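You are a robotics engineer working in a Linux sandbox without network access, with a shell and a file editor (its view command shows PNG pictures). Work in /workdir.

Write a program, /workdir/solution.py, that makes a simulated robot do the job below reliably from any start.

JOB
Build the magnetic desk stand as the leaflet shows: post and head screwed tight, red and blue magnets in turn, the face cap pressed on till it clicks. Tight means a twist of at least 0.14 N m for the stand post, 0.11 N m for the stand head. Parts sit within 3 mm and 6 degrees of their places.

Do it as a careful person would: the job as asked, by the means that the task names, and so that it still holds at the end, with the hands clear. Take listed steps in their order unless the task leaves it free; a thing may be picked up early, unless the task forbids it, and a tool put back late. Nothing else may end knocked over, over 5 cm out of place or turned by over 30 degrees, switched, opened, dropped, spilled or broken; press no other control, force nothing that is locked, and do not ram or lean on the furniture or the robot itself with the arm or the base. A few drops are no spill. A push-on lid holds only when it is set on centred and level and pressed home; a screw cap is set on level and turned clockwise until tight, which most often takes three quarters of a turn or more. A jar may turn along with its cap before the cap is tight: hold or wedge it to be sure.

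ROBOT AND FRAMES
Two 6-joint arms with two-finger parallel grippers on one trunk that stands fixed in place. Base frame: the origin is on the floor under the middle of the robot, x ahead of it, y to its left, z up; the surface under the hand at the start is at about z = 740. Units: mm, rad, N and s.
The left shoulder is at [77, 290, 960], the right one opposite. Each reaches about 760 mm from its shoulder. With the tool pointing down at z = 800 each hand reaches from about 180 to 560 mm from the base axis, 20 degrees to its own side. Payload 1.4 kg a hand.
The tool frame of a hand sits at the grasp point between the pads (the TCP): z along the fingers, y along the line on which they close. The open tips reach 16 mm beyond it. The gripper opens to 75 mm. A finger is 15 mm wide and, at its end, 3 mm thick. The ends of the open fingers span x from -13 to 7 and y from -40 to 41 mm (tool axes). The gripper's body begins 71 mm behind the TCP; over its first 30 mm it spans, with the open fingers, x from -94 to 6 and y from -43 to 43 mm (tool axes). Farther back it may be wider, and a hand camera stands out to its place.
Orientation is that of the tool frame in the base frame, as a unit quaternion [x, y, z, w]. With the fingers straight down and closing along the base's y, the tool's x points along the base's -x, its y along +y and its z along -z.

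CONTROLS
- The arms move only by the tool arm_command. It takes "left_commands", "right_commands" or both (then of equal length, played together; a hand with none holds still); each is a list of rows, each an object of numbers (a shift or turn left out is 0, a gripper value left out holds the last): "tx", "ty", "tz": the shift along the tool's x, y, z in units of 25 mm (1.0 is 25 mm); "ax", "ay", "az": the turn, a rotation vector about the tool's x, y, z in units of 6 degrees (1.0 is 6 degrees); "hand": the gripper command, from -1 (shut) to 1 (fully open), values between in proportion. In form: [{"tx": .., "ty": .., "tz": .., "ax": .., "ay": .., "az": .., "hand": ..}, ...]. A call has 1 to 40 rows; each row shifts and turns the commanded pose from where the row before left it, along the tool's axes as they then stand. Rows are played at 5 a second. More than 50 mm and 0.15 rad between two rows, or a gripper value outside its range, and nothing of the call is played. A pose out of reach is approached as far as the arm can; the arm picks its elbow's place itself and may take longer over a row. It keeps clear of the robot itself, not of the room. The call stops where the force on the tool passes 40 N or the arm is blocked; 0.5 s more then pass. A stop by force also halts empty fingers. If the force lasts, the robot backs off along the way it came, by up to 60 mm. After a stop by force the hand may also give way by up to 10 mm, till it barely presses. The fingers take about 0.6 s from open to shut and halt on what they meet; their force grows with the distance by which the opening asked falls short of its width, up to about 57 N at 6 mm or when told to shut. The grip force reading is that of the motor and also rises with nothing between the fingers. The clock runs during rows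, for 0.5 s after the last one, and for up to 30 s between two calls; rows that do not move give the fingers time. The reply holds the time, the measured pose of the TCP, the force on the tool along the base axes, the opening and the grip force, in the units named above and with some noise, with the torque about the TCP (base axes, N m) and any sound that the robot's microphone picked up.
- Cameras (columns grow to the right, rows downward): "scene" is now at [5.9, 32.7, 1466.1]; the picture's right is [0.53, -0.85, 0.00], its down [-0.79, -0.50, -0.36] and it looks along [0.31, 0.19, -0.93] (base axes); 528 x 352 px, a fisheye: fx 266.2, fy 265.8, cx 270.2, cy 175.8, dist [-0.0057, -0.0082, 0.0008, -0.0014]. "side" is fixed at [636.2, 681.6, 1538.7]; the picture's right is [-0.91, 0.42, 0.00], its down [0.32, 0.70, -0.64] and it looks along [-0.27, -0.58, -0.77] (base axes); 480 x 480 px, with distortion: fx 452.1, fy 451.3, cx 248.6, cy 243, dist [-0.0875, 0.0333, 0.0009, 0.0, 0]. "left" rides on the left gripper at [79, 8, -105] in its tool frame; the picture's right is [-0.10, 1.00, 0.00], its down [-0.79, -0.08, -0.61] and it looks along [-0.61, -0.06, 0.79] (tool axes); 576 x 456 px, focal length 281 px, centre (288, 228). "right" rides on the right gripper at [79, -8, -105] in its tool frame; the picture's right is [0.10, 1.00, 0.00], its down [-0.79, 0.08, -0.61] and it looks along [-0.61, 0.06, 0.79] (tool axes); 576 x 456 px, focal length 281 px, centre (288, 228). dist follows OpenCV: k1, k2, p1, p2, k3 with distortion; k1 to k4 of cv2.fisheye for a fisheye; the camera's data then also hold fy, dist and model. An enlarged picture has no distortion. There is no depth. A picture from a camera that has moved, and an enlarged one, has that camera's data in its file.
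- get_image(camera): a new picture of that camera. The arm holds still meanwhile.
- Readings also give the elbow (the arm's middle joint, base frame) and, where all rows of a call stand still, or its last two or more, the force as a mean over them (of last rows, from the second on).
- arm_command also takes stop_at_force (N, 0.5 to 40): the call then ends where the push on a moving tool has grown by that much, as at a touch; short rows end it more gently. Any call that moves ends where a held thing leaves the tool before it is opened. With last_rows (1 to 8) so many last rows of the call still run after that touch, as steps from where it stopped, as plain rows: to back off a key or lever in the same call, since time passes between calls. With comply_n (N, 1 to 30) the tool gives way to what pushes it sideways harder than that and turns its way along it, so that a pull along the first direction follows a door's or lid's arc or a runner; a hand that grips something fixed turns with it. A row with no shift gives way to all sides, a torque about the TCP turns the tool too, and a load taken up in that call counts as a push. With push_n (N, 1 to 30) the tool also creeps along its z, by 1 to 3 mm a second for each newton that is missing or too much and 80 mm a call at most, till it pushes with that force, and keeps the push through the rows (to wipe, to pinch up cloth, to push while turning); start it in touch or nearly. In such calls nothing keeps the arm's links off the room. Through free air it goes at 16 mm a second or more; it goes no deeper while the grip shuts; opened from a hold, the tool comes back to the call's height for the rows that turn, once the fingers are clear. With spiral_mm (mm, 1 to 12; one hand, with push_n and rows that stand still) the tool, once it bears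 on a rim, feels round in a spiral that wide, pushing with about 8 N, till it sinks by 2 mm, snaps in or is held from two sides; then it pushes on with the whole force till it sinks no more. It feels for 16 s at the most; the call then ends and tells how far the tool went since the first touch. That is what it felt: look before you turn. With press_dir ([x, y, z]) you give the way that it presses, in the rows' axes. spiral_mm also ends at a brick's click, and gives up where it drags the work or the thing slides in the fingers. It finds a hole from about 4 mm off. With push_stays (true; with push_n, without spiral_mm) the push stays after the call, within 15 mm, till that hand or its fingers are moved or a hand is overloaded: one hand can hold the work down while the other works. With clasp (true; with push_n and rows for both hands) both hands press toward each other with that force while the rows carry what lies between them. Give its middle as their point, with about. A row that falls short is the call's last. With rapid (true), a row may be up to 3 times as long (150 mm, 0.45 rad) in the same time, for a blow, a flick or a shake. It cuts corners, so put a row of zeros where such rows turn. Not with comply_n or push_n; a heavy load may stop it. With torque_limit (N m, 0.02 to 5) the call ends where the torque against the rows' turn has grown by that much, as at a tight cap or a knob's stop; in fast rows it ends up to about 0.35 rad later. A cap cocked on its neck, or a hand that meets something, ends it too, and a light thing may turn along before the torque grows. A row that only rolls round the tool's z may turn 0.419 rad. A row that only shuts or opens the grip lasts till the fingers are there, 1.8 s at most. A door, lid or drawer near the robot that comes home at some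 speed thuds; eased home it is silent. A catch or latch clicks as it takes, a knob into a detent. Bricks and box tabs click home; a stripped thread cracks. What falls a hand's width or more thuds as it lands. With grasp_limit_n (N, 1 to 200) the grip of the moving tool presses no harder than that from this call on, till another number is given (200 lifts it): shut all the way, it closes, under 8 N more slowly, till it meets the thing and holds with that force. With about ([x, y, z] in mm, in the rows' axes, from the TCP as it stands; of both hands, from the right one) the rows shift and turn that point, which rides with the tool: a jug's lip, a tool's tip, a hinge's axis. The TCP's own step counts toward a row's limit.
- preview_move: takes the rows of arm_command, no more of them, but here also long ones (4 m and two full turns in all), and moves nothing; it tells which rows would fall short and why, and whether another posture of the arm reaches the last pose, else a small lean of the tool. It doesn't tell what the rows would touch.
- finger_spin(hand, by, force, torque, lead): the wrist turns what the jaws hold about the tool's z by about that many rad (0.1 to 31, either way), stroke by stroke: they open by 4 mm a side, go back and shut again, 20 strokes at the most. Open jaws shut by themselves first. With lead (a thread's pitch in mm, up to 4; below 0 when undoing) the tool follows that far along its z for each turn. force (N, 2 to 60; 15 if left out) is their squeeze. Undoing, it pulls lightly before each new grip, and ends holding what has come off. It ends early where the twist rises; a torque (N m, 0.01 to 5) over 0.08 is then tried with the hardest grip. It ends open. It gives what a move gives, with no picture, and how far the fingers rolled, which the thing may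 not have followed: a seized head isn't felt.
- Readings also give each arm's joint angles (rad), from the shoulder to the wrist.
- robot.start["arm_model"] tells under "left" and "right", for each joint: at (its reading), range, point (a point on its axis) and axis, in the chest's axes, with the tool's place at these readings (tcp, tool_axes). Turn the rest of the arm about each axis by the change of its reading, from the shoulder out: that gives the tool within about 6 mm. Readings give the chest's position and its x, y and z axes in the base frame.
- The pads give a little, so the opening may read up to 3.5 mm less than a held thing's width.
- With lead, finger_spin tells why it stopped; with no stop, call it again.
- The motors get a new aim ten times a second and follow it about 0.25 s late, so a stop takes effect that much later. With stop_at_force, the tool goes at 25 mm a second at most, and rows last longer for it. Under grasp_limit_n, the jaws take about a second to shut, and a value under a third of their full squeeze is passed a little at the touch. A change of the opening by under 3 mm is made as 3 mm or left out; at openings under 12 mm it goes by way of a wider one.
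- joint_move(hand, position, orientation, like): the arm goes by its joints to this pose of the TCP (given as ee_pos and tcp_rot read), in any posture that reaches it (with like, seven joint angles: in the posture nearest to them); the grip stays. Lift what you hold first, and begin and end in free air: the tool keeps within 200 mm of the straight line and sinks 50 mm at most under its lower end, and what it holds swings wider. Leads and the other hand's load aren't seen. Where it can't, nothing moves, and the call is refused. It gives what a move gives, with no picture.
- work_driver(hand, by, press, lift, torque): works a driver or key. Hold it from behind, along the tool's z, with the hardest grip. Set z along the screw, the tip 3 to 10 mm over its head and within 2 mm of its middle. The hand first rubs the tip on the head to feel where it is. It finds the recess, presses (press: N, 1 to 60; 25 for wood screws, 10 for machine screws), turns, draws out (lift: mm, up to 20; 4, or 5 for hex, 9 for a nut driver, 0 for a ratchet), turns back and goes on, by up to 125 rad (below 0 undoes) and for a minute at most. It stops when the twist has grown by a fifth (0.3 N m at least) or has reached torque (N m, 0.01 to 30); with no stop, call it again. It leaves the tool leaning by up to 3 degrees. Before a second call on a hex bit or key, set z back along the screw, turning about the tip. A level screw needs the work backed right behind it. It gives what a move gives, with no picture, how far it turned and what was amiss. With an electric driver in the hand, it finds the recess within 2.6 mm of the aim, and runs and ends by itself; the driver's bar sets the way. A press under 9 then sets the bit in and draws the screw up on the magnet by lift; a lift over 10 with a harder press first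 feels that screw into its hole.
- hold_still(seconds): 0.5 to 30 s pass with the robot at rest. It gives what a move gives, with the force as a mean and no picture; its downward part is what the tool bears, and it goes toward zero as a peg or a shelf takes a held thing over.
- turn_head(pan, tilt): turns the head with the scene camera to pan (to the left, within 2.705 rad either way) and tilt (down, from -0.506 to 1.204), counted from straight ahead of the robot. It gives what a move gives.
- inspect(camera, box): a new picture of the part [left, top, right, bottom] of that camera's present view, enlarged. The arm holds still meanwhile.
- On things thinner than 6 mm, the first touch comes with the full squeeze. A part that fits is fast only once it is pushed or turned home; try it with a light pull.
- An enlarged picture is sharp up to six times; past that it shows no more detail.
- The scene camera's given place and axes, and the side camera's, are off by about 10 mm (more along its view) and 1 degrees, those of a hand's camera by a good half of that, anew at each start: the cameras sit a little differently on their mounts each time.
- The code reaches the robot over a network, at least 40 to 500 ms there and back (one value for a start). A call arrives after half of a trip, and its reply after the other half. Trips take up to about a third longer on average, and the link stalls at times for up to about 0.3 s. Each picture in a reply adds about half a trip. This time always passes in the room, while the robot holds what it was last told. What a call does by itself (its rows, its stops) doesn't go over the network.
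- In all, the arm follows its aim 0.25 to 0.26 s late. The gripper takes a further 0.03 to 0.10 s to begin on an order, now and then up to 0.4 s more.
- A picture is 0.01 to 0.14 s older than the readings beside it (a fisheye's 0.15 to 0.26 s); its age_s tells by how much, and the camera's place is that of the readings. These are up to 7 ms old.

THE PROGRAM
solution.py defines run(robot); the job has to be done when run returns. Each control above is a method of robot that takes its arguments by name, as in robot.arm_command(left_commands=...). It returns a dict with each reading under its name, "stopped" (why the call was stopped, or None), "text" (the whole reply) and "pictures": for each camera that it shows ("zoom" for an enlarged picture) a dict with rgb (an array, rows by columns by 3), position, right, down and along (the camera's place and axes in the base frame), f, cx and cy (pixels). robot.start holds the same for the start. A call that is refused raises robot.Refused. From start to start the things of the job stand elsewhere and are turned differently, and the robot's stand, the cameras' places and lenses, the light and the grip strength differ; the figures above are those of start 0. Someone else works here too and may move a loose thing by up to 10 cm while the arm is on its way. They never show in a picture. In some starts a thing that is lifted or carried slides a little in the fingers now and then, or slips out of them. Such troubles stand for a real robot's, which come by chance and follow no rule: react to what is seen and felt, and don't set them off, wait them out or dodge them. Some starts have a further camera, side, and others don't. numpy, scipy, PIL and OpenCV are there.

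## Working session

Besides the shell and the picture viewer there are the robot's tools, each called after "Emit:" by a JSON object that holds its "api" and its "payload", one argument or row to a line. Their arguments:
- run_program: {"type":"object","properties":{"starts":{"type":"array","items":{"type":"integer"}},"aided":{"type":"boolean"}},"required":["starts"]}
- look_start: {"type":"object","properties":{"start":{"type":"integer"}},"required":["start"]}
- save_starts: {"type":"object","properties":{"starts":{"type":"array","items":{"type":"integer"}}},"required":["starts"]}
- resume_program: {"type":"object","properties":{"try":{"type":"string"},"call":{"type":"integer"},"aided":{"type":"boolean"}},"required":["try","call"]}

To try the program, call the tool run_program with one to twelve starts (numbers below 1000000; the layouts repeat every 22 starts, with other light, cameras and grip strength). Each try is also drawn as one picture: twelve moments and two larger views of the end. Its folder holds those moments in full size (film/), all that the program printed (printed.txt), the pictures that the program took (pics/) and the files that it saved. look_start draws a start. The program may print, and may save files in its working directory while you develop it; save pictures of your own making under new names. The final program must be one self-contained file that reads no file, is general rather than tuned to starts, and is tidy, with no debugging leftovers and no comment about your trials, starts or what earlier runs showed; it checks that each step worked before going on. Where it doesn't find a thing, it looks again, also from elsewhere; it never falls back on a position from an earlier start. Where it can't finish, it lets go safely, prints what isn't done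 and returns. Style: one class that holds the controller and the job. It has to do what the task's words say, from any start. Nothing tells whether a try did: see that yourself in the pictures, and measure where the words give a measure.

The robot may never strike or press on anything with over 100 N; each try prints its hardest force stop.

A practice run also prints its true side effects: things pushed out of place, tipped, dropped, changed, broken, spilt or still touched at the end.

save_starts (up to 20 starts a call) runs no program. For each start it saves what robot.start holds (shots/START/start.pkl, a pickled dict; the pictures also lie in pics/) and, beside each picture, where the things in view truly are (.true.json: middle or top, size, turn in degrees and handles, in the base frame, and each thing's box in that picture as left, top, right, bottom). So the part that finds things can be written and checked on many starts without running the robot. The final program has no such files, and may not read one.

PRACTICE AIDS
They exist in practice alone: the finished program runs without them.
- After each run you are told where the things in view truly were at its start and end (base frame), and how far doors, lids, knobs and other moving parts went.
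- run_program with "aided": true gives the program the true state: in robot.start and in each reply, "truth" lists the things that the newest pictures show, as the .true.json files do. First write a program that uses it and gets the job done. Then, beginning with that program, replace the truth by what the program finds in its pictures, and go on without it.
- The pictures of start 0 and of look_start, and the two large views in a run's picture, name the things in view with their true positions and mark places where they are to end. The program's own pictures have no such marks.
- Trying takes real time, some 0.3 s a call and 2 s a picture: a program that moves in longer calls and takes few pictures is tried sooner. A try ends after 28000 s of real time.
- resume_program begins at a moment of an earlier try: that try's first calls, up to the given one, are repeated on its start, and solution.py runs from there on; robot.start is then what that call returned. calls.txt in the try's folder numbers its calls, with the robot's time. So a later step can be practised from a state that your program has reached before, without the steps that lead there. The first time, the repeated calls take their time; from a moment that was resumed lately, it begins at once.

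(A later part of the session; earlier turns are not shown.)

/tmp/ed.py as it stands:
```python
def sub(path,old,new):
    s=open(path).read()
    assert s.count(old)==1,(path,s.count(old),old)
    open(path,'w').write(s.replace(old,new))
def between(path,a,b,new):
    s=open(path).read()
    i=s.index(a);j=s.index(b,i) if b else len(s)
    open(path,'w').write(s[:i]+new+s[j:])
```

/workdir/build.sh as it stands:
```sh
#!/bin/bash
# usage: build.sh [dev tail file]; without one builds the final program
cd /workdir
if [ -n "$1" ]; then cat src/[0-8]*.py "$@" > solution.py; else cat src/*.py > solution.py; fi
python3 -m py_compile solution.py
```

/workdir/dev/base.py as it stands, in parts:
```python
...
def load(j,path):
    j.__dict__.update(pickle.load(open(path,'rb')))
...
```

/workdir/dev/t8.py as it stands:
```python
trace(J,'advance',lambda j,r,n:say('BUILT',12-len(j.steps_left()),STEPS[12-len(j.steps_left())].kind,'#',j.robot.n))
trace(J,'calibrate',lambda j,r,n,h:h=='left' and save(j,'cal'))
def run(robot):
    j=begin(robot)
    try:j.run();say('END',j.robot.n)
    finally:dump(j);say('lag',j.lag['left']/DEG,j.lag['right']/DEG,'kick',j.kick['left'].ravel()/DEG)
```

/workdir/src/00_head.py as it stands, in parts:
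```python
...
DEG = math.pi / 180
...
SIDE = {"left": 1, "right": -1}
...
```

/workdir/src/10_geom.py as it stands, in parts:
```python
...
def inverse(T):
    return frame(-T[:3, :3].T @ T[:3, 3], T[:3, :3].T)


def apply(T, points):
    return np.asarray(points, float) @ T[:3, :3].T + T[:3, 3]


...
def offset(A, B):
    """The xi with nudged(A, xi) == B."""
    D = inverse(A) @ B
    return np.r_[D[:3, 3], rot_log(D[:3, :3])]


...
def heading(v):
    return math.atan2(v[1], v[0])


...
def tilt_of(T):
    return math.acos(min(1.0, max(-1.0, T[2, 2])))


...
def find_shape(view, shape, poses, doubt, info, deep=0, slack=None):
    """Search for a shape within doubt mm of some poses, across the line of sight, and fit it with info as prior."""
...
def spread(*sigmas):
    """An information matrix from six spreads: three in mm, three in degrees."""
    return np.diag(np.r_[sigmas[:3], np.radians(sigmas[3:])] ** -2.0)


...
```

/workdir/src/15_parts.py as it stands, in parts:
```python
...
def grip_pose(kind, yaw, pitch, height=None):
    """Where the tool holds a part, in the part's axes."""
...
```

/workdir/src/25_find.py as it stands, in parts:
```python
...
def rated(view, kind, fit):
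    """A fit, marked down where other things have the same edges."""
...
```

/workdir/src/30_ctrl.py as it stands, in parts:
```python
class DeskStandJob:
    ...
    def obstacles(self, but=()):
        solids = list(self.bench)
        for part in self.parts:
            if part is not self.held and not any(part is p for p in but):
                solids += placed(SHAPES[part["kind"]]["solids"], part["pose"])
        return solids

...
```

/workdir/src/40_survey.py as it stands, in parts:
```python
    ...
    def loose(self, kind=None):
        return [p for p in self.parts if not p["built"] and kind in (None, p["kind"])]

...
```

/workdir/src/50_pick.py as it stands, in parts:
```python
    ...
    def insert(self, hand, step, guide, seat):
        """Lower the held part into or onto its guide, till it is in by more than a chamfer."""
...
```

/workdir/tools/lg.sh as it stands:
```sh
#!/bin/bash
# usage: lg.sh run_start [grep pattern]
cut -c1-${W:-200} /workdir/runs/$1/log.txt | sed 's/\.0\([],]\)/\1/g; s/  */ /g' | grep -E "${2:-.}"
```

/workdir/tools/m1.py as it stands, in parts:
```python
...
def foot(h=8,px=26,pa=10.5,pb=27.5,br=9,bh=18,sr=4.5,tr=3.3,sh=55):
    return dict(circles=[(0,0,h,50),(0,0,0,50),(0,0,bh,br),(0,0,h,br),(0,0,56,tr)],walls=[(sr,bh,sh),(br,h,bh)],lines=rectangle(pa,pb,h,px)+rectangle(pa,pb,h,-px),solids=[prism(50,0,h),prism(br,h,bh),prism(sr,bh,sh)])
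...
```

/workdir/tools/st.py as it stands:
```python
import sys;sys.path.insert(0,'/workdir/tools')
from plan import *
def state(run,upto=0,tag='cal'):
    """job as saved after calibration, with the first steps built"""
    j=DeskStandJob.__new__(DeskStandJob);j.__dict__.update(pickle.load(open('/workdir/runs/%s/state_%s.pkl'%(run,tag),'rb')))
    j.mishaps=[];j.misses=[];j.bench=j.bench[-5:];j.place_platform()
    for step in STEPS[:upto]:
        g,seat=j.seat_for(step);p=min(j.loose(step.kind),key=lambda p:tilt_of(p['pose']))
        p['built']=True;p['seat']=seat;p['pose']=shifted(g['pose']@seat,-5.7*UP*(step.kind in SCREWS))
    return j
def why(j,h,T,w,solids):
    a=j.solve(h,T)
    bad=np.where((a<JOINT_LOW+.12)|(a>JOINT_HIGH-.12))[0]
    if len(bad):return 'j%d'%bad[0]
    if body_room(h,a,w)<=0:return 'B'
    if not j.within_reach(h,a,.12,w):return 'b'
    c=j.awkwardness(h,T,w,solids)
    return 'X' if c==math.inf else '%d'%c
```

```bash
cd /workdir && W=220 tools/lg.sh 039_start42 'STOCK|PICK|TROUBLE|SETDOWN' | head -30; cat > /tmp/p20.py <<'E'
import sys;sys.path.insert(0,'/workdir/tools')
from st import *
j=state('039_start42',8)
print('foot',j.foot['pose'][:3,3],'pallet',j.pallet[:3,3],'leaflet',j.leaflet.round())
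for p in j.parts:print(p['kind'],p['built'],p['pose'][:3,3].round(),round(tilt_of(p['pose'])/DEG))
j=state('039_start42',6)
p=min(j.loose('red'),key=lambda p:np.linalg.norm(p['pose'][:2,3]-(622,-15)))
print(p['pose'],apply(inverse(j.pallet),p['pose'][:3,3]))
so=j.obstacles()
for h in SIDE:
  for pitch in(0,10,20,30,40):
    print(h,pitch,' '.join(why(j,h,p['pose']@grip_pose('red',y*DEG-heading(p['pose'][:3,0]),pitch*DEG),22,so) for y in range(-180,180,10)))
E
OMP_NUM_THREADS=1 python3 /tmp/p20.py
```

```text
STOCK v1 foot(539,-12) cover(529,340)t12 head(484,-144) cap(608,-325) ballast(468,123) ballast(403,122) post(574,123) ring(424,253) red(622,-16) red(458,-278) red(401,-36) blue(635,-128) blue(367,-41) blue(398,-278) # 10
STOCK v11 cover(530,-11) head(484,-144) cap(608,-325) ballast(468,123) ballast(403,122) post(574,123) ring(424,253) red(622,-15) red(458,-278) red(401,-36) blue(635,-128) blue(398,-278) blue(367,-41) # 42
STOCK v21 cover(529,340)t12 head(484,-144) cap(608,-325) ballast(468,122) ballast(403,122) post(574,123) ring(424,253) red(622,-15) red(458,-278) red(401,-36) blue(635,-128) blue(398,-278) blue(367,-41) # 75
PICK ballast left cost 14.65 pitch 30 lean 0 at [469. 123. 752.] calls 15 open 53.20 grasp [ 7.79 0. 23.23] # 93
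PICK ballast left cost 10.33 pitch 20 lean 0 at [404. 123. 752.] calls 12 open 53.50 grasp [ 5.76 0. 23.64] # 131
PICK cover left cost 7.66 pitch 25 lean 0 at [529. 340. 751.] calls 14 open 25.00 grasp [11. -0. 31.37] # 172
TROUBLE the arm did not get there: stopped in row 5 (left hand): the held thing left the tool; the commanded pose is now the measured one v35 cover 0.46
STOCK v37 cover(530,-11) head(484,-144) cap(608,-325) post(574,123) ring(424,253) red(622,-16) red(458,-278) red(401,-36) blue(635,-128) blue(367,-41) blue(398,-278) # 182
TROUBLE the cover is not where it was v38 cover 0.22
STOCK v40 cover(530,-11) head(484,-144) cap(608,-325) post(574,123) ring(424,253) red(622,-15) red(458,-278) red(401,-36) blue(635,-128) blue(367,-41) blue(398,-278) # 196
TROUBLE the cover is not where it was v41 cover 0.19
STOCK v43 cover(526,339)t13 head(484,-144) cap(608,-325) post(574,123) ring(424,253) red(623,-15) red(458,-278) red(401,-36) blue(635,-128) blue(398,-278) blue(367,-41) # 210
PICK cover left cost 10.16 pitch 25 lean 0 at [526. 339. 752.] calls 9 open 24.40 grasp [10.67 0. 31.62] # 222
TROUBLE the ring is not where it was v51 ring 0.12
STOCK v53 head(484,-144) cap(608,-325) post(573,123) ring(504,210) red(622,-15) red(458,-278) red(401,-36) blue(636,-127) blue(398,-277) blue(367,-41) # 262
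PICK ring left cost 13.71 pitch 25 lean 0 at [504. 210. 751.] calls 8 open 22.60 grasp [ 4.26 0. 19.75] # 273
PICK red left cost 6.38 pitch 40 lean 0 at [623. -16. 752.] calls 15 open 10.70 grasp [ 8.83 0. 22.63] # 321
SETDOWN left [ 398.85 -111.93 752. ] # 328
PICK post left cost 3.44 pitch 25 lean 0 at [574. 123. 752.] calls 11 open 19.00 grasp [23.78 0. 59. ] # 342
PICK head right cost 6.52 pitch 30 lean 0 at [ 485. -145. 752.] calls 8 open 57.50 grasp [ 9.58 -0. 24.44] # 546
PICK red left cost 8.75 pitch 25 lean 0 at [ 400. -111. 752.] calls 8 open 10.80 grasp [ 5.97 0. 23.39] # 743
PICK red left cost 10.26 pitch 25 lean 0 at [402. -37. 752.] calls 15 open 10.70 grasp [ 6.77 0. 24.01] # 789
PICK red right cost 14.43 pitch 35 lean 0 at [ 459. -278. 752.] calls 7 open 10.80 grasp [ 7.96 -0. 22.49] # 827
PICK blue right cost 25.73 pitch 30 lean 0 at [ 399. -278. 752.] calls 9 open 10.80 grasp [ 7.2 -0. 23.5] # 854
PICK blue right cost 25.01 pitch 30 lean 0 at [368. -42. 752.] calls 7 open 10.60 grasp [ 7.5 -0. 22.78] # 884
PICK blue right cost 40.99 pitch 40 lean 0 at [ 636. -128. 752.] calls 14 open 10.70 grasp [ 8.4 -0. 22.03] # 922
PICK cap right cost 8.68 pitch 30 lean 0 at [ 609. -325. 752.] calls 9 open 57.40 grasp [ 6.49 -0. 21.93] # 964
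foot [540.07 -11.95 752.  ] pallet [498.88 -11.96 752.  ] leaflet [[ 709. -150.  740.]
 [ 709. -150.  745.]
 [ 897. -159. 1010.]
 [ 963. -162.  741.]
 [ 729.  280.  741.]
 [ 729.  280.  746.]
 [ 917.  270. 1011.]
 [ 983.  268.  742.]]
foot True [540. -12. 752.] 0
cover True [540. -12. 761.] 0
head True [540. -12. 881.] 0
cap False [ 609. -325.  752.] 0
ballast True [563. -12. 756.] 0
ballast True [517. -12. 756.] 0
post True [540. -12. 796.] 0
ring True [540. -12. 786.] 0
red True [558. -12. 900.] 0
red True [531.   4. 900.] 0
red False [402. -37. 752.] 0
blue False [ 636. -128.  752.] 0
blue False [ 399. -278.  752.] 0
blue False [368. -42. 752.] 0
[[  1.     0.    -0.   622.95]
 [ -0.     1.     0.   -15.99]
 [  0.    -0.     1.   752.  ]
 [  0.     0.     0.     1.  ]] [124.06  -3.98   0.  ]
left 0 j2 j2 j2 j2 j2 j2 j2 j2 j2 j2 j2 j2 j2 j2 j2 j2 j2 j2 j2 j2 j2 j2 j2 j2 j2 j2 j2 j2 j2 j2 j2 j2 j2 j2 j2 j2
left 10 j2 j2 j2 j2 j2 j2 j2 j2 j2 j2 j2 j2 j2 j2 j2 j2 j2 j2 j2 j2 j2 j2 j2 j2 j2 j2 j2 j2 j2 j2 j2 j2 j2 j2 j2 j2
left 20 j2 j2 j2 j2 j2 j2 j2 j2 j2 j2 j2 j2 j2 j2 j2 j2 j2 j2 j2 j2 j2 j2 j2 j2 j2 j2 j2 j2 j2 j2 j2 j2 j2 j2 j2 j2
left 30 j2 j2 j2 j2 j2 j2 j2 j2 j2 j2 j2 j2 j2 j2 j2 j2 j2 j2 j2 j2 j2 j2 j2 j2 j2 j2 j2 j2 j2 j2 j2 j2 j2 j2 j2 j2
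left 40 j2 j2 j2 j2 j2 j2 j2 j2 j2 j2 j2 j2 X X X X X X X X j2 j2 j2 j2 j2 j2 j2 j2 j2 j2 j2 j2 j2 j2 j2 j2
right 0 j2 j2 j2 j2 j2 j2 j2 j2 j2 j2 j2 j2 j2 j2 j2 j2 j2 j2 j2 j2 j2 j2 j2 j2 j2 j2 j2 j2 j2 j2 j2 j2 j2 j2 j2 j2
right 10 j2 j2 j2 j2 j2 j2 j2 j2 j2 j2 j2 j2 j2 j2 j2 j2 j2 j2 j2 j2 j2 j2 j2 j2 j2 j2 j2 j2 j2 j2 j2 j2 j2 j2 j2 j2
right 20 j2 j2 j2 j2 j2 j2 j2 j2 j2 j2 j2 j2 j2 j2 j2 j2 j2 j2 j2 j2 j2 j2 j2 j2 j2 j2 j2 j2 j2 j2 j2 j2 j2 j2 j2 j2
right 30 j2 j2 j2 j2 j2 j2 j2 j2 j2 j2 j2 j2 j2 j2 j2 j2 j2 j2 j2 j2 j2 j2 j2 j2 j2 j2 j2 j2 j2 j2 j2 j2 j2 j2 j2 j2
right 40 j2 j2 j2 j2 j2 j2 j2 j2 j2 j2 j2 j2 j2 j2 j2 j2 j2 j2 X X X X X X X j2 j2 j2 j2 j2 j2 j2 j2 j2 j2 j2
```

```bash
cd /workdir && ./build.sh && awk 'length>120{print FILENAME": "FNR": "length}' src/*.py; python3 -m pyflakes solution.py 2>&1 | head; python3 - <<'E'
import re
s=open('/workdir/solution.py').read()
for n in set(re.findall(r'def (\w+)',s))|set(re.findall(r'^([A-Z_]+)\b',s,re.M)):
    if len(re.findall(r'\b'+n+r'\b',s))<2:print('unused',n)
E
grep -n "fits += \[rated" -A2 src/50_pick.py
```

```text
src/50_pick.py: 114: 122
python3.13: No module named pyflakes
unused __init__
114:            fits += [rated(view, kind, find_shape(view, shape, poses, wide, spread(wide, wide, 4 + deep, 5, 5, 10), deep))
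115-                     for poses in ([old], others) if poses]
116-            seen, info, share = max(fits, key=lambda fit: fit[2] + 0.05 * (fit is fits[0] and kind in COLOURS))
```

```bash
cd /workdir && python3 - <<'E'
import sys;sys.path.insert(0,'tools')
from ed import sub
sub('src/50_pick.py','''            fits += [rated(view, kind, find_shape(view, shape, poses, wide, spread(wide, wide, 4 + deep, 5, 5, 10), deep))
                     for poses in ([old], others) if poses]
''','''            prior = spread(wide, wide, 4 + deep, 5, 5, 10)
            fits += [rated(view, kind, find_shape(view, shape, poses, wide, prior, deep))
                     for poses in ([old], others) if poses]
''')
E
./build.sh dev/base.py dev/t8.py
```

```text
(no output)
```

Emit:
{"api": "run_program", "payload": {
  "starts": [100,94,103,93,102,90]
}}

```text
start 100: the program ran to its end; ended at 478 s after 245 calls; force stops 0; side effects: none; picture: runs/043_start100/film.png
truly, at the start (base frame, mm): ballast weight middle [395.0, 135.0, 759.0], turned -87.0 degrees; ballast weight middle [460.0, 135.0, 759.0], turned -94.0 degrees; foot cover middle [583.0, 346.0, 764.0], turned 68.0 degrees; trim ring middle [415.0, 265.0, 757.0], turned -90.0 degrees; red magnet middle [435.0, -234.0, 758.0], turned 127.0 degrees; blue magnet middle [386.0, -229.0, 758.0], turned 179.0 degrees; red magnet middle [356.0, -179.0, 758.0], turned -164.0 degrees; blue magnet middle [330.0, 15.0, 746.0], turned -90.0 degrees; red magnet middle [450.0, -266.0, 758.0], turned -90.0 degrees; blue magnet middle [390.0, -266.0, 758.0], turned -90.0 degrees; stand post middle [565.0, 135.0, 800.0], turned -90.0 degrees; stand head middle [531.0, -188.0, 763.0], turned -167.0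 degrees; face cap middle [656.0, -264.0, 756.0], turned 26.0 degrees; desk stand pallet middle [490.0, 0.0, 751.0], turned -90.0 degrees; stand foot middle [530.0, 0.0, 780.0], turned -90.0 degrees
truly, at the end (base frame, mm): ballast weight middle [561.0, 45.0, 763.0], turned -89.0 degrees; ballast weight middle [515.0, 45.0, 763.0], turned -89.0 degrees; foot cover middle [587.0, 392.0, 764.0], turned 69.0 degrees; trim ring middle [420.0, 308.0, 757.0], turned -89.0 degrees; red magnet middle [448.0, -190.0, 758.0], turned 128.0 degrees; blue magnet middle [399.0, -186.0, 758.0], turned 180.0 degrees; red magnet middle [368.0, -137.0, 758.0], turned -163.0 degrees; blue magnet middle [330.0, 15.0, 746.0], turned -90.0 degrees; red magnet middle [463.0, -222.0, 758.0], turned -89.0 degrees; blue magnet middle [403.0, -223.0, 758.0], turned -89.0 degrees; stand post middle [573.0, 196.0, 801.0], turned -82.0 degrees; stand head middle [543.0, -143.0, 763.0], turned -166.0 degrees; face cap middle [673.0, -232.0, 755.0], turned -5.0 degrees
Stopped because the cover is not where it was.
Not done: cover, ring, post, head, red, red, red, blue, blue, blue, cap.

start 94: the program ran to its end; ended at 3435 s after 1633 calls; force stops 0; side effects: none; picture: runs/043_start94/film.png
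truly, at the start (base frame, mm): ballast weight middle [445.0, 235.0, 759.0], turned -87.0 degrees; ballast weight middle [510.0, 235.0, 759.0], turned -94.0 degrees; foot cover middle [569.0, 453.0, 764.0], turned 141.0 degrees; trim ring middle [465.0, 365.0, 757.0], turned -90.0 degrees; red magnet middle [457.0, -37.0, 758.0], turned 111.0 degrees; blue magnet middle [675.0, -92.0, 758.0], turned 127.0 degrees; red magnet middle [380.0, 156.0, 746.0], turned 88.0 degrees; blue magnet middle [384.0, 44.0, 746.0], turned 88.0 degrees; red magnet middle [500.0, -166.0, 758.0], turned -90.0 degrees; blue magnet middle [440.0, -166.0, 758.0], turned -90.0 degrees; stand post middle [615.0, 235.0, 800.0], turned -90.0 degrees; stand head middle [595.0, -24.0, 763.0], turned 178.0 degrees; face cap middle [711.0, -191.0, 755.0], turned 77.0 degrees; desk stand pallet middle [540.0, 100.0, 751.0], turned -90.0 degrees; stand foot middle [580.0, 100.0, 780.0], turned -90.0 degrees
truly, at the end (base frame, mm): ballast weight middle [563.0, 95.0, 763.0], turned -105.0 degrees; ballast weight middle [608.0, 82.0, 763.0], turned -105.0 degrees; foot cover middle [586.0, 88.0, 774.0], turned 78.0 degrees; trim ring middle [586.0, 88.0, 792.0], turned -134.0 degrees; red magnet middle [588.0, 106.0, 907.0], turned 146.0 degrees; blue magnet middle [572.0, 99.0, 907.0], turned 99.0 degrees; red magnet middle [570.0, 81.0, 907.0], turned 120.0 degrees; blue magnet middle [603.0, 95.0, 907.0], turned -163.0 degrees; red magnet middle [601.0, 77.0, 907.0], turned -19.0 degrees; blue magnet middle [584.0, 70.0, 907.0], turned -56.0 degrees; stand post middle [586.0, 88.0, 845.0], turned -127.0 degrees; stand head middle [586.0, 88.0, 894.0], turned 173.0 degrees; face cap middle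 [586.0, 88.0, 909.0], turned 101.0 degrees
The desk stand is built.

start 103: the program ran to its end; ended at 2238 s after 990 calls; force stops 0; side effects: none; picture: runs/043_start103/film.png
truly, at the start (base frame, mm): ballast weight middle [295.0, 135.0, 759.0], turned -87.0 degrees; ballast weight middle [360.0, 135.0, 759.0], turned -94.0 degrees; foot cover middle [412.0, 326.0, 764.0], turned -166.0 degrees; trim ring middle [315.0, 265.0, 757.0], turned -90.0 degrees; red magnet middle [560.0, 76.0, 746.0], turned -64.0 degrees; blue magnet middle [228.0, -200.0, 746.0], turned 85.0 degrees; red magnet middle [537.0, -35.0, 758.0], turned 176.0 degrees; blue magnet middle [314.0, -159.0, 758.0], turned -175.0 degrees; red magnet middle [350.0, -266.0, 758.0], turned -90.0 degrees; blue magnet middle [290.0, -266.0, 758.0], turned -90.0 degrees; stand post middle [465.0, 135.0, 800.0], turned -90.0 degrees; stand head middle [455.0, -176.0, 763.0], turned -23.0 degrees; face cap middle [509.0, -290.0, 760.0], turned -62.0 degrees; desk stand pallet middle [390.0, 0.0, 751.0], turned -90.0 degrees; stand foot middle [430.0, 0.0, 780.0], turned -90.0 degrees; desk stand leaflet middle [684.0, 68.0, 873.0], turned -90.0 degrees
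truly, at the end (base frame, mm): ballast weight middle [409.0, -1.0, 763.0], turned -96.0 degrees; ballast weight middle [454.0, -6.0, 763.0], turned -96.0 degrees; foot cover middle [432.0, -5.0, 774.0], turned 148.0 degrees; trim ring middle [432.0, -5.0, 792.0], turned -135.0 degrees; red magnet middle [449.0, 0.0, 907.0], turned -79.0 degrees; blue magnet middle [445.0, -17.0, 907.0], turned 56.0 degrees; red magnet middle [427.0, -22.0, 907.0], turned 163.0 degrees; blue magnet middle [437.0, 13.0, 907.0], turned -129.0 degrees; red magnet middle [419.0, 8.0, 907.0], turned -55.0 degrees; blue magnet middle [414.0, -9.0, 907.0], turned -38.0 degrees; stand post middle [432.0, -5.0, 845.0], turned -128.0 degrees; stand head middle [432.0, -5.0, 894.0], turned -14.0 degrees; face cap middle [432.0, -5.0, 909.0], turned -21.0 degrees; blue t-shirt middle [557.0, 603.0, 784.0], its own corners (two of the hem, then the upper outer ends) [[463.0, 595.0, 743.0], [567.0, 621.0, 742.0], [476.0, 478.0, 752.0], [489.0, 662.0, 741.0]], the middle of its top edge [666.0, 571.0, 744.0], 12% lying open
The desk stand is built.

start 93: the program ran to its end; ended at 2007 s after 999 calls; force stops 0; side effects: none; picture: runs/043_start93/film.png
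truly, at the start (base frame, mm): ballast weight middle [295.0, 185.0, 759.0], turned -87.0 degrees; ballast weight middle [360.0, 185.0, 759.0], turned -94.0 degrees; foot cover middle [457.0, 408.0, 763.0], turned -142.0 degrees; trim ring middle [315.0, 315.0, 757.0], turned -90.0 degrees; red magnet middle [241.0, -132.0, 758.0], turned 79.0 degrees; blue magnet middle [532.0, -125.0, 758.0], turned -122.0 degrees; red magnet middle [226.0, 136.0, 746.0], turned 94.0 degrees; blue magnet middle [265.0, 57.0, 758.0], turned -18.0 degrees; red magnet middle [350.0, -216.0, 758.0], turned -90.0 degrees; blue magnet middle [290.0, -216.0, 758.0], turned -90.0 degrees; stand post middle [465.0, 185.0, 800.0], turned -90.0 degrees; stand head middle [429.0, -102.0, 763.0], turned -43.0 degrees; face cap middle [465.0, -215.0, 760.0], turned -90.0 degrees; desk stand pallet middle [390.0, 50.0, 751.0], turned -90.0 degrees; stand foot middle [430.0, 50.0, 780.0], turned -90.0 degrees; desk stand leaflet middle [683.0, 129.0, 873.0], turned -82.0 degrees
truly, at the end (base frame, mm): ballast weight middle [400.0, 54.0, 763.0], turned -97.0 degrees; ballast weight middle [445.0, 48.0, 763.0], turned -97.0 degrees; foot cover middle [423.0, 52.0, 774.0], turned 156.0 degrees; trim ring middle [423.0, 51.0, 792.0], turned -133.0 degrees; red magnet middle [424.0, 69.0, 907.0], turned 130.0 degrees; blue magnet middle [423.0, 33.0, 907.0], turned -143.0 degrees; red magnet middle [439.0, 41.0, 907.0], turned 71.0 degrees; blue magnet middle [408.0, 60.0, 907.0], turned -19.0 degrees; red magnet middle [408.0, 43.0, 907.0], turned -60.0 degrees; blue magnet middle [440.0, 59.0, 907.0], turned -91.0 degrees; stand post middle [423.0, 51.0, 845.0], turned -145.0 degrees;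 stand head middle [423.0, 51.0, 894.0], turned -63.0 degrees; face cap middle [423.0, 51.0, 909.0], turned -58.0 degrees; blue t-shirt middle [557.0, 653.0, 784.0], its own corners (two of the hem, then the upper outer ends) [[463.0, 645.0, 743.0], [567.0, 671.0, 742.0], [476.0, 528.0, 752.0], [489.0, 712.0, 741.0]], the middle of its top edge [666.0, 621.0, 744.0], 12% lying open
The desk stand is built.

start 102: the program ran to its end; ended at 2263 s after 1101 calls; force stops 0; side effects: none; picture: runs/043_start102/film.png
truly, at the start (base frame, mm): ballast weight middle [295.0, 135.0, 759.0], turned -87.0 degrees; ballast weight middle [360.0, 135.0, 759.0], turned -94.0 degrees; foot cover middle [444.0, 309.0, 764.0], turned 135.0 degrees; trim ring middle [315.0, 265.0, 757.0], turned -90.0 degrees; red magnet middle [539.0, -224.0, 758.0], turned 158.0 degrees; blue magnet middle [570.0, -237.0, 746.0], turned -83.0 degrees; red magnet middle [318.0, -147.0, 758.0], turned 61.0 degrees; blue magnet middle [226.0, -58.0, 746.0], turned 89.0 degrees; red magnet middle [350.0, -266.0, 758.0], turned -90.0 degrees; blue magnet middle [290.0, -266.0, 758.0], turned -90.0 degrees; stand post middle [465.0, 135.0, 800.0], turned -90.0 degrees; stand head middle [422.0, -144.0, 763.0], turned -18.0 degrees; face cap middle [513.0, -315.0, 760.0], turned 124.0 degrees; desk stand pallet middle [390.0, 0.0, 751.0], turned -90.0 degrees; stand foot middle [430.0, 0.0, 780.0], turned -90.0 degrees; desk stand leaflet middle [693.0, 26.0, 873.0], turned -99.0 degrees
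truly, at the end (base frame, mm): ballast weight middle [452.0, -2.0, 763.0], turned -97.0 degrees; ballast weight middle [406.0, 4.0, 763.0], turned -97.0 degrees; foot cover middle [430.0, 0.0, 774.0], turned 88.0 degrees; trim ring middle [429.0, 0.0, 792.0], turned -142.0 degrees; red magnet middle [421.0, 17.0, 907.0], turned -161.0 degrees; blue magnet middle [437.0, -15.0, 907.0], turned -54.0 degrees; red magnet middle [420.0, -14.0, 907.0], turned 68.0 degrees; blue magnet middle [411.0, 2.0, 907.0], turned 103.0 degrees; red magnet middle [447.0, 0.0, 907.0], turned -53.0 degrees; blue magnet middle [439.0, 15.0, 907.0], turned -52.0 degrees; stand post middle [429.0, 1.0, 845.0], turned -132.0 degrees; stand head middle [429.0, 1.0, 894.0], turned -32.0 degrees; face cap middle [429.0, 1.0, 909.0], turned 157.0 degrees; blue t-shirt middle [557.0, 603.0, 784.0], its own corners (two of the hem, then the upper outer ends) [[463.0, 595.0, 743.0], [567.0, 621.0, 742.0], [476.0, 478.0, 752.0], [489.0, 662.0, 741.0]], the middle of its top edge [666.0, 571.0, 744.0], 12% lying open
The desk stand is built.

start 90: the program ran to its end; ended at 1847 s after 952 calls; force stops 0; side effects: none; picture: runs/043_start90/film.png
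truly, at the start (base frame, mm): ballast weight middle [295.0, 235.0, 759.0], turned -87.0 degrees; ballast weight middle [360.0, 235.0, 759.0], turned -94.0 degrees; foot cover middle [409.0, 428.0, 764.0], turned -118.0 degrees; trim ring middle [315.0, 365.0, 757.0], turned -90.0 degrees; red magnet middle [442.0, 176.0, 758.0], turned 128.0 degrees; blue magnet middle [247.0, 145.0, 758.0], turned -106.0 degrees; red magnet middle [299.0, -120.0, 758.0], turned -17.0 degrees; blue magnet middle [261.0, 15.0, 758.0], turned -84.0 degrees; red magnet middle [350.0, -166.0, 758.0], turned -90.0 degrees; blue magnet middle [290.0, -166.0, 758.0], turned -90.0 degrees; stand post middle [465.0, 235.0, 800.0], turned -90.0 degrees; stand head middle [221.0, 80.0, 755.0], turned 62.0 degrees; face cap middle [465.0, -165.0, 760.0], turned -90.0 degrees; desk stand pallet middle [390.0, 100.0, 751.0], turned -90.0 degrees; stand foot middle [430.0, 100.0, 780.0], turned -90.0 degrees; desk stand leaflet middle [708.0, 95.0, 873.0], turned -84.0 degrees
truly, at the end (base frame, mm): ballast weight middle [385.0, 106.0, 763.0], turned -96.0 degrees; ballast weight middle [431.0, 102.0, 763.0], turned -97.0 degrees; foot cover middle [408.0, 104.0, 774.0], turned 175.0 degrees; trim ring middle [409.0, 104.0, 792.0], turned -144.0 degrees; red magnet middle [425.0, 95.0, 907.0], turned 121.0 degrees; blue magnet middle [393.0, 113.0, 907.0], turned -127.0 degrees; red magnet middle [393.0, 94.0, 907.0], turned 6.0 degrees; blue magnet middle [424.0, 113.0, 907.0], turned -63.0 degrees; red magnet middle [407.0, 122.0, 907.0], turned -68.0 degrees; blue magnet middle [409.0, 86.0, 907.0], turned -17.0 degrees; stand post middle [409.0, 104.0, 845.0], turned -129.0 degrees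; stand head middle [409.0, 104.0, 894.0], turned -57.0 degrees; face cap middle [409.0, 104.0, 909.0], turned -53.0 degrees
The desk stand is built.
```

```bash
cd /workdir; W=230 tools/lg.sh 043_start100 '.' | head -50; python3 - <<'E'
import pickle,numpy as np
np.set_printoptions(precision=1,suppress=True)
W=pickle.load(open('/workdir/runs/043_start100/wr.pkl','rb'))
F=np.array([w[3] for w in W]);print(len(W),np.abs(F).max(0),np.argmax(np.linalg.norm(F,axis=1)))
E
```

```text
STOCK v1 foot(547,-6) cover(602,338) head(546,-195) cap(669,-271)t16 ballast(477,128) ballast(412,128) post(583,128) ring(433,259) red(450,-240) red(465,-272) red(371,-184) blue(405,-272) blue(401,-235) blue(340,9)t90 # 10
STOCK v11 cover(602,338) head(546,-195) cap(669,-271)t15 ballast(477,128) ballast(412,128) post(583,128) ring(433,259) red(465,-272) red(450,-240) red(371,-184) blue(405,-272) blue(401,-235) blue(340,9)t90 # 42
CAL right 7 res [1.1 1.13 0.94 0.18 0.23 0.34] off [-0.04 0.02 0.69 -0.07 -1.62 -2.31] lens [ 76.61 -4.48 -102.1 ]
STOCK v21 cover(602,338) head(546,-195) cap(669,-271)t16 ballast(477,128) ballast(412,128) post(406,-317)t89 ring(433,259) red(465,-272) red(450,-240) red(371,-185) blue(401,-235) blue(405,-272) blue(346,9) # 74
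CAL left 7 res [2.52 1.74 1.15 0.08 0.09 0.19] off [ 0.47 -1.2 2.26 -5.95 -2.72 -1.02] lens [ 79.56 13.58 -95.94]
STATE cal call 74
 see v22 ballast 0.80 ballast 0.67 [415.11 128.19 751.23] tilt 0.11
 see v23 ballast 0.77 [415.31 128.67 751.28] tilt 0.10
PICK ballast right cost 16.63 pitch 30 lean 0 at [412. 129. 752.] calls 9 open 53.20 grasp [ 7.86 0. 23.17] # 86
 steer miss [-0.4 1.37 -1.94 1.57 0.42 -0.34] at [ 0.58 1.03 0.84 0.81 -0.23 0.57] # 88
 watch v24 ballast 0.84 stand 0.57 foot 0.57 guide [-0.03 0. 0.54] held [-3.19 -2.42 16.41 0.08 0.83 0.12] grasp [ 6.53 -0. 22.93]
 watch v25 ballast 0.76 stand 0.62 foot 0.62 guide [-0.08 0. 1.3 ] held [ 3.09 0.39 4.34 0.45 -0.3 0.11] grasp [ 5.12 0.02 25.42]
 watch v26 ballast 0.85 stand 0.60 foot 0.60 guide [-0.04 0.01 0.11] held [0.17 0.06 2.64 0.42 0.43 0.28] grasp [ 5.15 0.02 25.43]
 wiggle 1 ballast sank 4.7 of 1.6 [-1.9, -2, 3.5]
 watch v27 ballast 0.82 stand 0.62 foot 0.62 guide [-0.07 0. -0.4 ] held [ 1.02 -0.73 -1.41 0.13 0.09 -0.18] grasp [ 5.07 0.01 25.4 ]
 release ballast z 3.3 [-2.4, -1.6, 2.8]
SITS True ballast v28 stand 0.65 foot 0.65 ballast 0.90 [ 0.63 0.69 -1.38 -0.04 1.39 0.2 ] foot [548.03 -7.5 ] 0.04 []
BUILT 0 ballast # 109
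 see v29 ballast 0.84 [475.98 131.85 751.34] tilt 0.12
 see v30 ballast 0.82 [476.4 132.06 751.47] tilt 0.02
PICK ballast left cost 12.76 pitch 25 lean 0 at [478. 128. 752.] calls 7 open 53.20 grasp [ 5.92 -0. 23.07] # 121
 watch v31 ballast 0.77 stand 0.71 foot 0.66 guide [-0.09 0.02 1.05] held [ 4.31 -0.58 16.64 -0.26 1.04 0.26] grasp [ 5.51 0.05 23.21]
 watch v32 ballast 0.91 stand 0.73 foot 0.70 guide [-0.08 0.02 1.21] held [ 0.41 -0.08 5.59 0.69 1.32 -0.01] grasp [ 5.18 0.05 23.38]
 watch v33 ballast 0.93 stand 0.74 foot 0.73 guide [-0.05 0.02 0.58] held [-0.99 0.98 0.22 0.99 1.89 -0.05] grasp [ 5.28 0.06 23.43]
 release ballast z 4.5 [-2.1, 2.5, 0.9]
SITS True ballast v34 stand 0.75 foot 0.71 ballast 0.82 [ 0.69 -0.74 -1.33 0.13 -0.33 -0.13] foot [545.29 -7. ] 0.11 []
BUILT 1 ballast # 138
TROUBLE the cover is not where it was v35 cover 0.12
STOCK v37 cover(602,337) head(546,-195) cap(672,-286)t16 post(580,126)t89 ring(433,258) red(450,-240) red(464,-273) red(371,-185) blue(401,-235) blue(404,-272) blue(330,-32)t90 # 153
TROUBLE the cover is not where it was v38 cover 0.14
STOCK v40 cover(602,336) head(546,-195) cap(672,-286)t16 post(580,126)t89 ring(433,258) red(450,-240) red(465,-273) red(371,-185) blue(404,-272) blue(401,-235) blue(330,-32)t90 # 167
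TROUBLE the cover is not where it was v41 cover 0.13
STOCK v43 cover(603,337) head(546,-195) cap(672,-286)t16 post(580,126)t89 ring(433,258) red(450,-240) red(464,-273) red(371,-185) blue(404,-272) blue(401,-235) blue(330,-32)t90 # 181
TROUBLE the cover is not where it was v44 cover 0.14
STOCK v46 cover(601,338) head(546,-195) cap(672,-286)t16 post(580,126)t89 ring(433,258) red(450,-240) red(464,-273) red(371,-185) blue(404,-272) blue(401,-235) blue(330,-32)t90 # 195
TROUBLE the cover is not where it was v47 cover 0.13
STOCK v49 cover(602,338) head(546,-195) cap(672,-286)t16 post(580,126)t89 ring(433,258) red(450,-240) red(464,-273) red(371,-185) blue(401,-235) blue(404,-272) blue(330,-33)t90 # 209
TROUBLE the cover is not where it was v50 cover 0.14
STOCK v52 cover(602,337) head(546,-195) cap(672,-286)t16 post(580,126)t89 ring(433,258) red(450,-240) red(464,-273) red(371,-185) blue(404,-272) blue(401,-235) blue(330,-32)t90 # 223
TROUBLE the cover is not where it was v53 cover 0.13
STOCK v55 cover(603,337) head(546,-195) cap(672,-286)t16 post(580,126)t89 ring(433,258) red(450,-240) red(464,-273) red(371,-185) blue(404,-272) blue(401,-235) blue(330,-32)t90 # 237
TROUBLE the cover is not where it was v56 cover 0.20
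TROUBLE the cover is not where it was v56 cover 0.20
END 245
lag [0.26 1.25 0.93 0.82 0.93 0.74] [0.3 1.27 0.91 0.67 0.72 0.75] kick [1. 1.9 2. 2.52 0.97 1.3 1. 1.82 2. 1.18 1.6 1.3 ]
148 [5.6 4.1 3.5] 51
```

View /workdir/runs/043_start100/film.png

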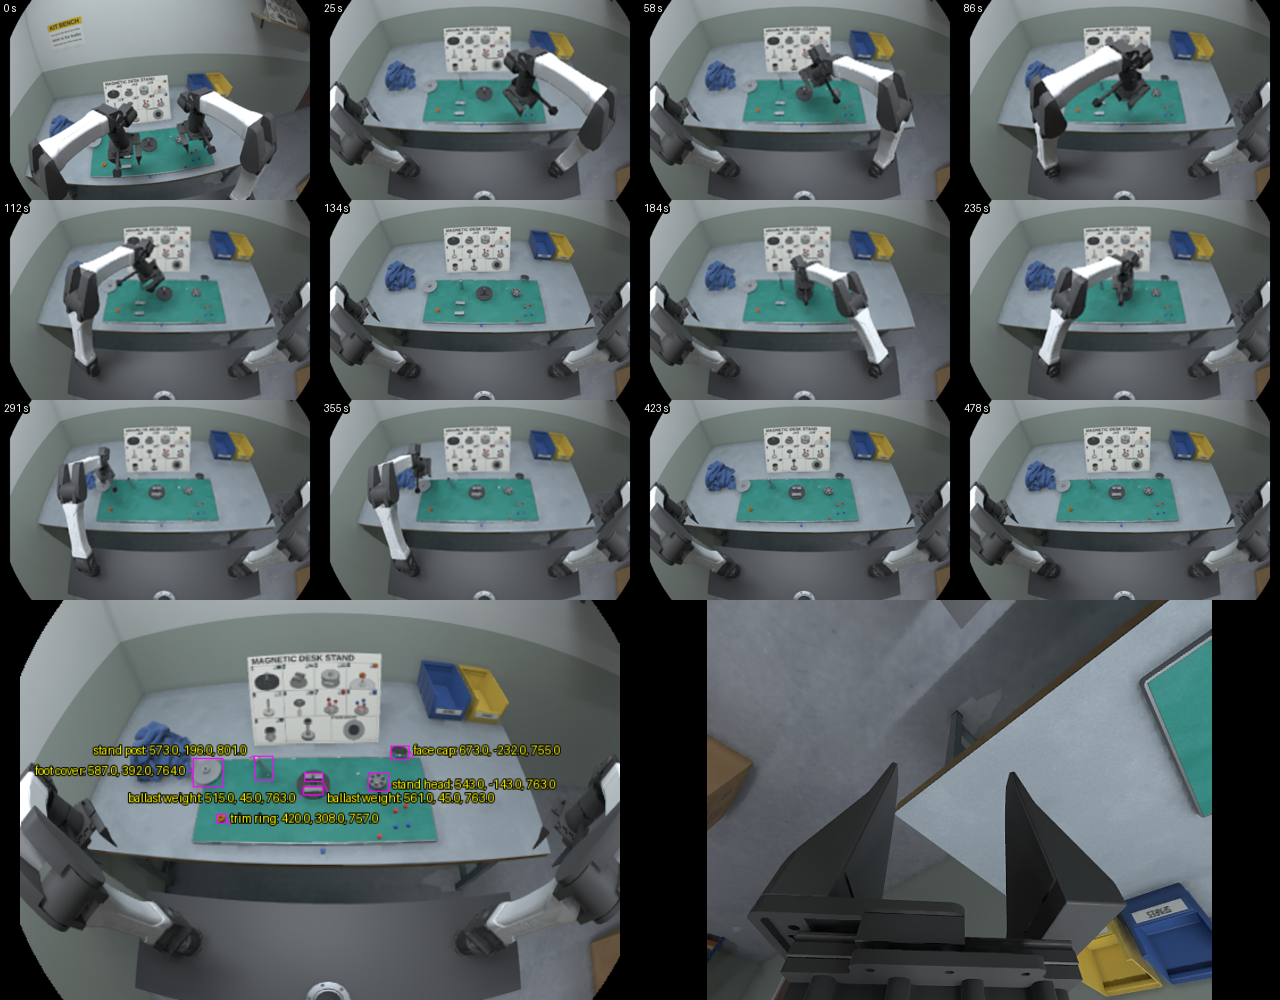

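```bash
cd /workdir && cat > /tmp/ov.py <<'E'
import sys,re;sys.path.insert(0,'/workdir/tools')
from st import *
for run in sys.argv[1:]:
    j=pickle.load(open('/workdir/runs/%s/state_cal.pkl'%run,'rb'))
    ns=[int(x) for x in re.findall(r'STOCK v(\d+)',open('/workdir/runs/%s/log.txt'%run).read())]
    vs=[pickle.load(open('/workdir/runs/%s/v/%03d.pkl'%(run,n),'rb')) for n in ns]
    vs=[v for v in vs if 'hand' not in v]
    print(run)
    for v in vs[1:8]:
        seen=vs[0]['pose']@inverse(v['pose'])@j['pallet']
        e=offset(j['pallet'],seen);print('  ',v['n'],np.r_[e[:3],e[3:]/DEG].round(2))
E
OMP_NUM_THREADS=1 python3 /tmp/ov.py 043_start100 043_start94 043_start102 041_start81 039_start42; python3 - <<'E'
import cv2,numpy as np,pickle
ims=[]
for n in(1,21,37):
    v=pickle.load(open('/workdir/runs/043_start100/v/%03d.pkl'%n,'rb'));rgb=cv2.imdecode(v['png'],1)[...,::-1]
    q=(np.array([583,135,790.])-v['pose'][:3,3])@v['pose'][:3,:3];p=(q[:2]/q[2]*v['f']+v['centre']).astype(int)
    ov=cv2.imread('/workdir/runs/043_start100/v/%03d.jpg'%n)
    ims.append(np.vstack([cv2.resize(i[p[1]-70:p[1]+70,p[0]-80:p[0]+80],None,fx=3,fy=3,interpolation=cv2.INTER_CUBIC) for i in(rgb,ov)]))
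cv2.imwrite('/workdir/v/m.png',np.hstack(ims))
E
```

```text
043_start100
   11 [-0.05 -0.07  0.04  0.03  0.03  0.  ]
   21 [-0.01 -0.03 -0.03  0.01  0.02  0.  ]
   37 [ 8.96 44.73  0.24  0.05  0.01  0.89]
   40 [ 8.94 44.69  0.24  0.06  0.    0.91]
   43 [ 8.96 44.81  0.25  0.02  0.03  0.89]
   46 [ 8.99 44.78  0.19  0.04  0.01  0.89]
   49 [ 8.97 44.83  0.22  0.01  0.02  0.88]
043_start94
   10 [-0.04 -0.    0.02  0.   -0.    0.01]
   20 [-0.05  0.02  0.04 -0.01 -0.   -0.  ]
   152 [ 0.08 -0.36  0.35  0.09  0.04 -0.  ]
   177 [ 0.13 -0.26  0.23  0.02  0.04 -0.01]
   181 [ 0.14 -0.39  0.33  0.1   0.03  0.  ]
   204 [ 0.2  -0.36  0.21  0.06 -0.    0.  ]
   207 [ 0.02 -0.57  0.47  0.12  0.05 -0.01]
043_start102
   13 [-0.04 -0.11  0.    0.04  0.02  0.01]
   25 [-0.   -0.05 -0.04  0.01  0.03 -0.  ]
   29 [-0.   -0.03 -0.05  0.    0.03 -0.01]
   32 [-0.02  0.01 -0.02 -0.01  0.01  0.  ]
   55 [-0.08 -0.1   0.08  0.05  0.01  0.03]
   151 [-0.15  0.15  0.06 -0.07  0.02  0.04]
041_start81
   13 [ 0.09 -0.15 -0.25 -0.02 -0.06  0.01]
   25 [ 0.04 -0.02 -0.07  0.01 -0.01 -0.  ]
   55 [ 0.    0.    0.03  0.01 -0.01  0.01]
   119 [-0.16 -0.15  0.07  0.04  0.01  0.  ]
   123 [-0.12 -0.18  0.07  0.04  0.02 -0.01]
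   153 [-0.1  -0.13  0.06  0.03  0.    0.01]
   173 [-0.06 -0.1  -0.01  0.04  0.    0.01]
039_start42
   11 [-0.02 -0.04 -0.01  0.02  0.    0.02]
   21 [ 0.02 -0.05 -0.01  0.02  0.01  0.01]
   37 [-0.01 -0.05 -0.    0.02  0.    0.02]
   40 [ 0.01 -0.05 -0.01  0.02  0.    0.01]
   43 [-0.02 -0.06  0.01  0.02  0.01  0.02]
   53 [ 0.02 -0.2   0.06  0.1   0.02  0.03]
```

View /workdir/v/m.png

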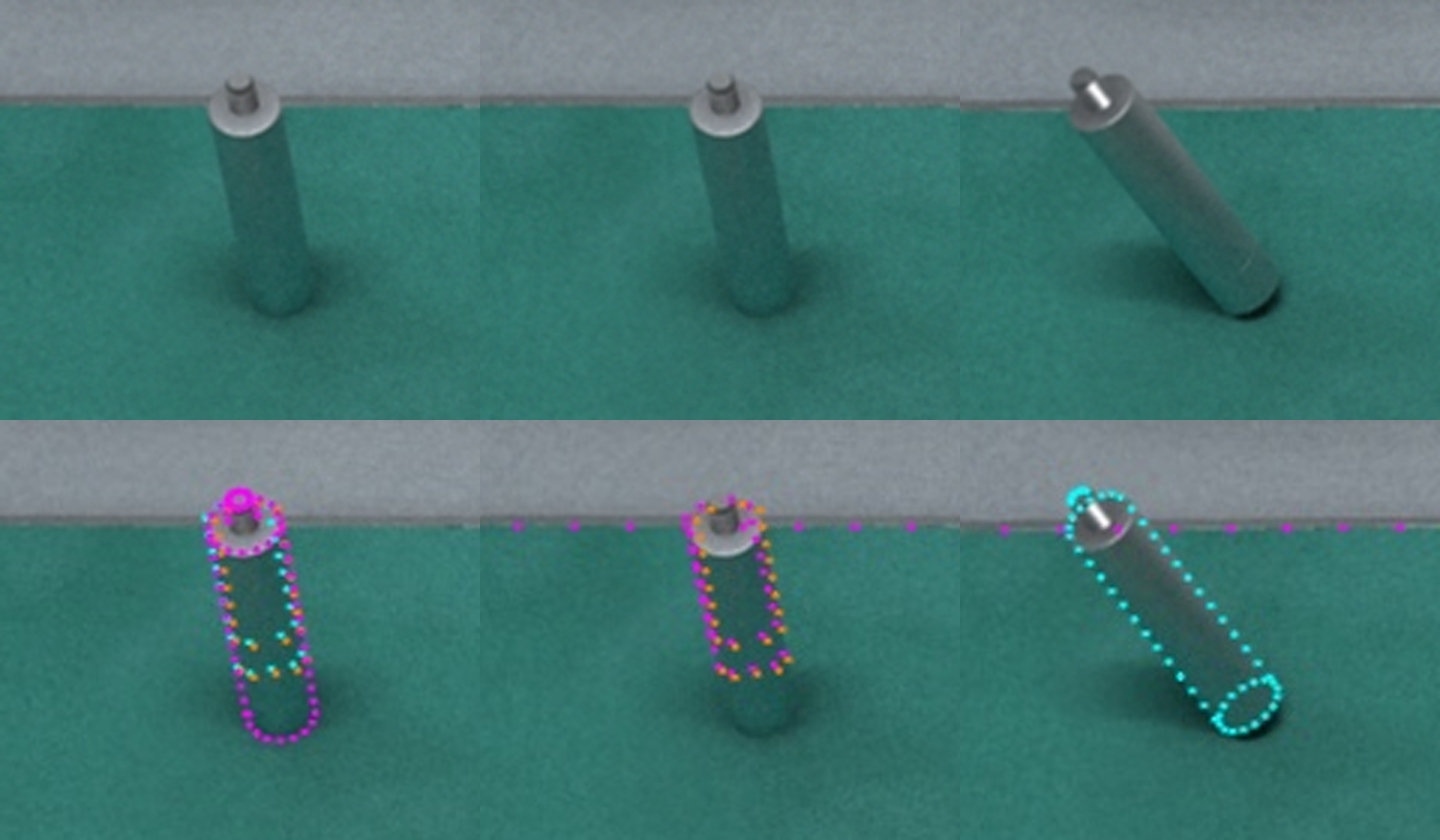

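```bash
cd /workdir && for s in 94 103 93 102 90; do echo == $s; W=170 tools/lg.sh 043_start$s 'TROUBLE|SETDOWN|!call|END|trim'; done
```

```text
== 94
 trim 12 None [-0.84 -0.05 -0.57]
 trim 12 None [ 1.47 -1.3 2.27]
SETDOWN left [442.73 416.96 753.22] # 737
SETDOWN right [444.56 237.1 752. ] # 840
 trim 12 None [ 1.53 -2.2 3.17]
SETDOWN left [442.73 417.09 752. ] # 904
TROUBLE the red does not sit right v150 stand 0.65 head 0.74 red 0.43
SETDOWN left [442.73 417.09 752. ] # 998
TROUBLE the red does not sit right v175 stand 0.57 head 0.75 red 0.53
TROUBLE the red is not where it was v179 red 0.83
SETDOWN left [469.95 193.97 757.96] # 1151
 trim 12 None [0.96 0.13 2.47]
SETDOWN left [442.73 416.96 753.22] # 1187
TROUBLE the blue does not sit right v202 stand 0.66 head 0.79 red 0.30
TROUBLE the blue is not where it was v205 red 0.89
SETDOWN left [442.73 417.09 752. ] # 1300
TROUBLE the blue does not go in v227 red 0.86 stand 0.55 head 0.78
SETDOWN left [442.73 417.09 752. ] # 1382
 trim 12 None [ 1.56 -0.52 12.85]
 !call 1434 arm_command None ['heard: thud']
TROUBLE the blue does not sit right v246 stand 0.71 head 0.83 red 0.41
SETDOWN right [406.53 36.82 753.22] # 1504
SETDOWN right [ 428.42 -143.08 752. ] # 1572
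 trim 12 None [ 0.91 -0.58 13.53]
 !call 1629 arm_command None ['heard: snap']
END 1633
== 103
SETDOWN right [ 345.85 -149.11 757.88] # 825
SETDOWN right [269.22 27.35 757.88] # 847
 !call 866 arm_command stopped in row 6 (left hand): the held thing left the tool; the commanded pose is now the measured one ['stopped in row 6 (left hand): the held th
TROUBLE the arm did not get there: stopped in row 6 (left hand): the held thing left the tool; the commanded pose is now the measured one v141 red 0.80
SETDOWN left [ 451.4 -210.1 753.22] # 895
 !call 986 arm_command None ['heard: snap']
END 990
== 93
 trim 12 None [0.44 0.06 1.04]
SETDOWN right [364.55 -76.04 757.88] # 770
SETDOWN right [294.28 -41.37 757.88] # 793
SETDOWN right [385.88 264.31 753.22] # 810
 trim 12 None [0.68 0.39 0.96]
 !call 995 arm_command None ['heard: snap']
END 999
== 102
 trim 12 None [-0.46 -0.07 -0.85]
 !call 107 arm_command stopped in row 6 (left hand): the held thing left the tool; the commanded pose is now the measured one ['stopped in row 6 (left hand): the held th
TROUBLE the arm did not get there: stopped in row 6 (left hand): the held thing left the tool; the commanded pose is now the measured one v27 ballast 0.78
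TROUBLE the ballast is not where it was v30 ballast 0.15
 !call 243 arm_command stopped in row 8 (left hand): the held thing left the tool; the commanded pose is now the measured one ['stopped in row 8 (left hand): the held th
TROUBLE the arm did not get there: stopped in row 8 (left hand): the held thing left the tool; the commanded pose is now the measured one v53 ring 0.74
SETDOWN left [ 456.55 -250.54 755.05] # 278
 trim 12 None [ 0.29 -0.32 0.54]
TROUBLE the hand cannot be lined up v149 red 0.60
SETDOWN left [452.14 269.9 757.88] # 981
SETDOWN left [292.93 -25.33 757.88] # 1002
SETDOWN right [ 456.42 -250.21 753.22] # 1024
 !call 1085 arm_command None ['heard: snap']
END 1101
== 90
SETDOWN left [447.6 388.94 752. ] # 239
SETDOWN left [394.16 288.22 758.17] # 457
 trim 12 None [ 0.98 1.18 14.65]
 !call 948 arm_command None ['heard: snap']
END 952
```

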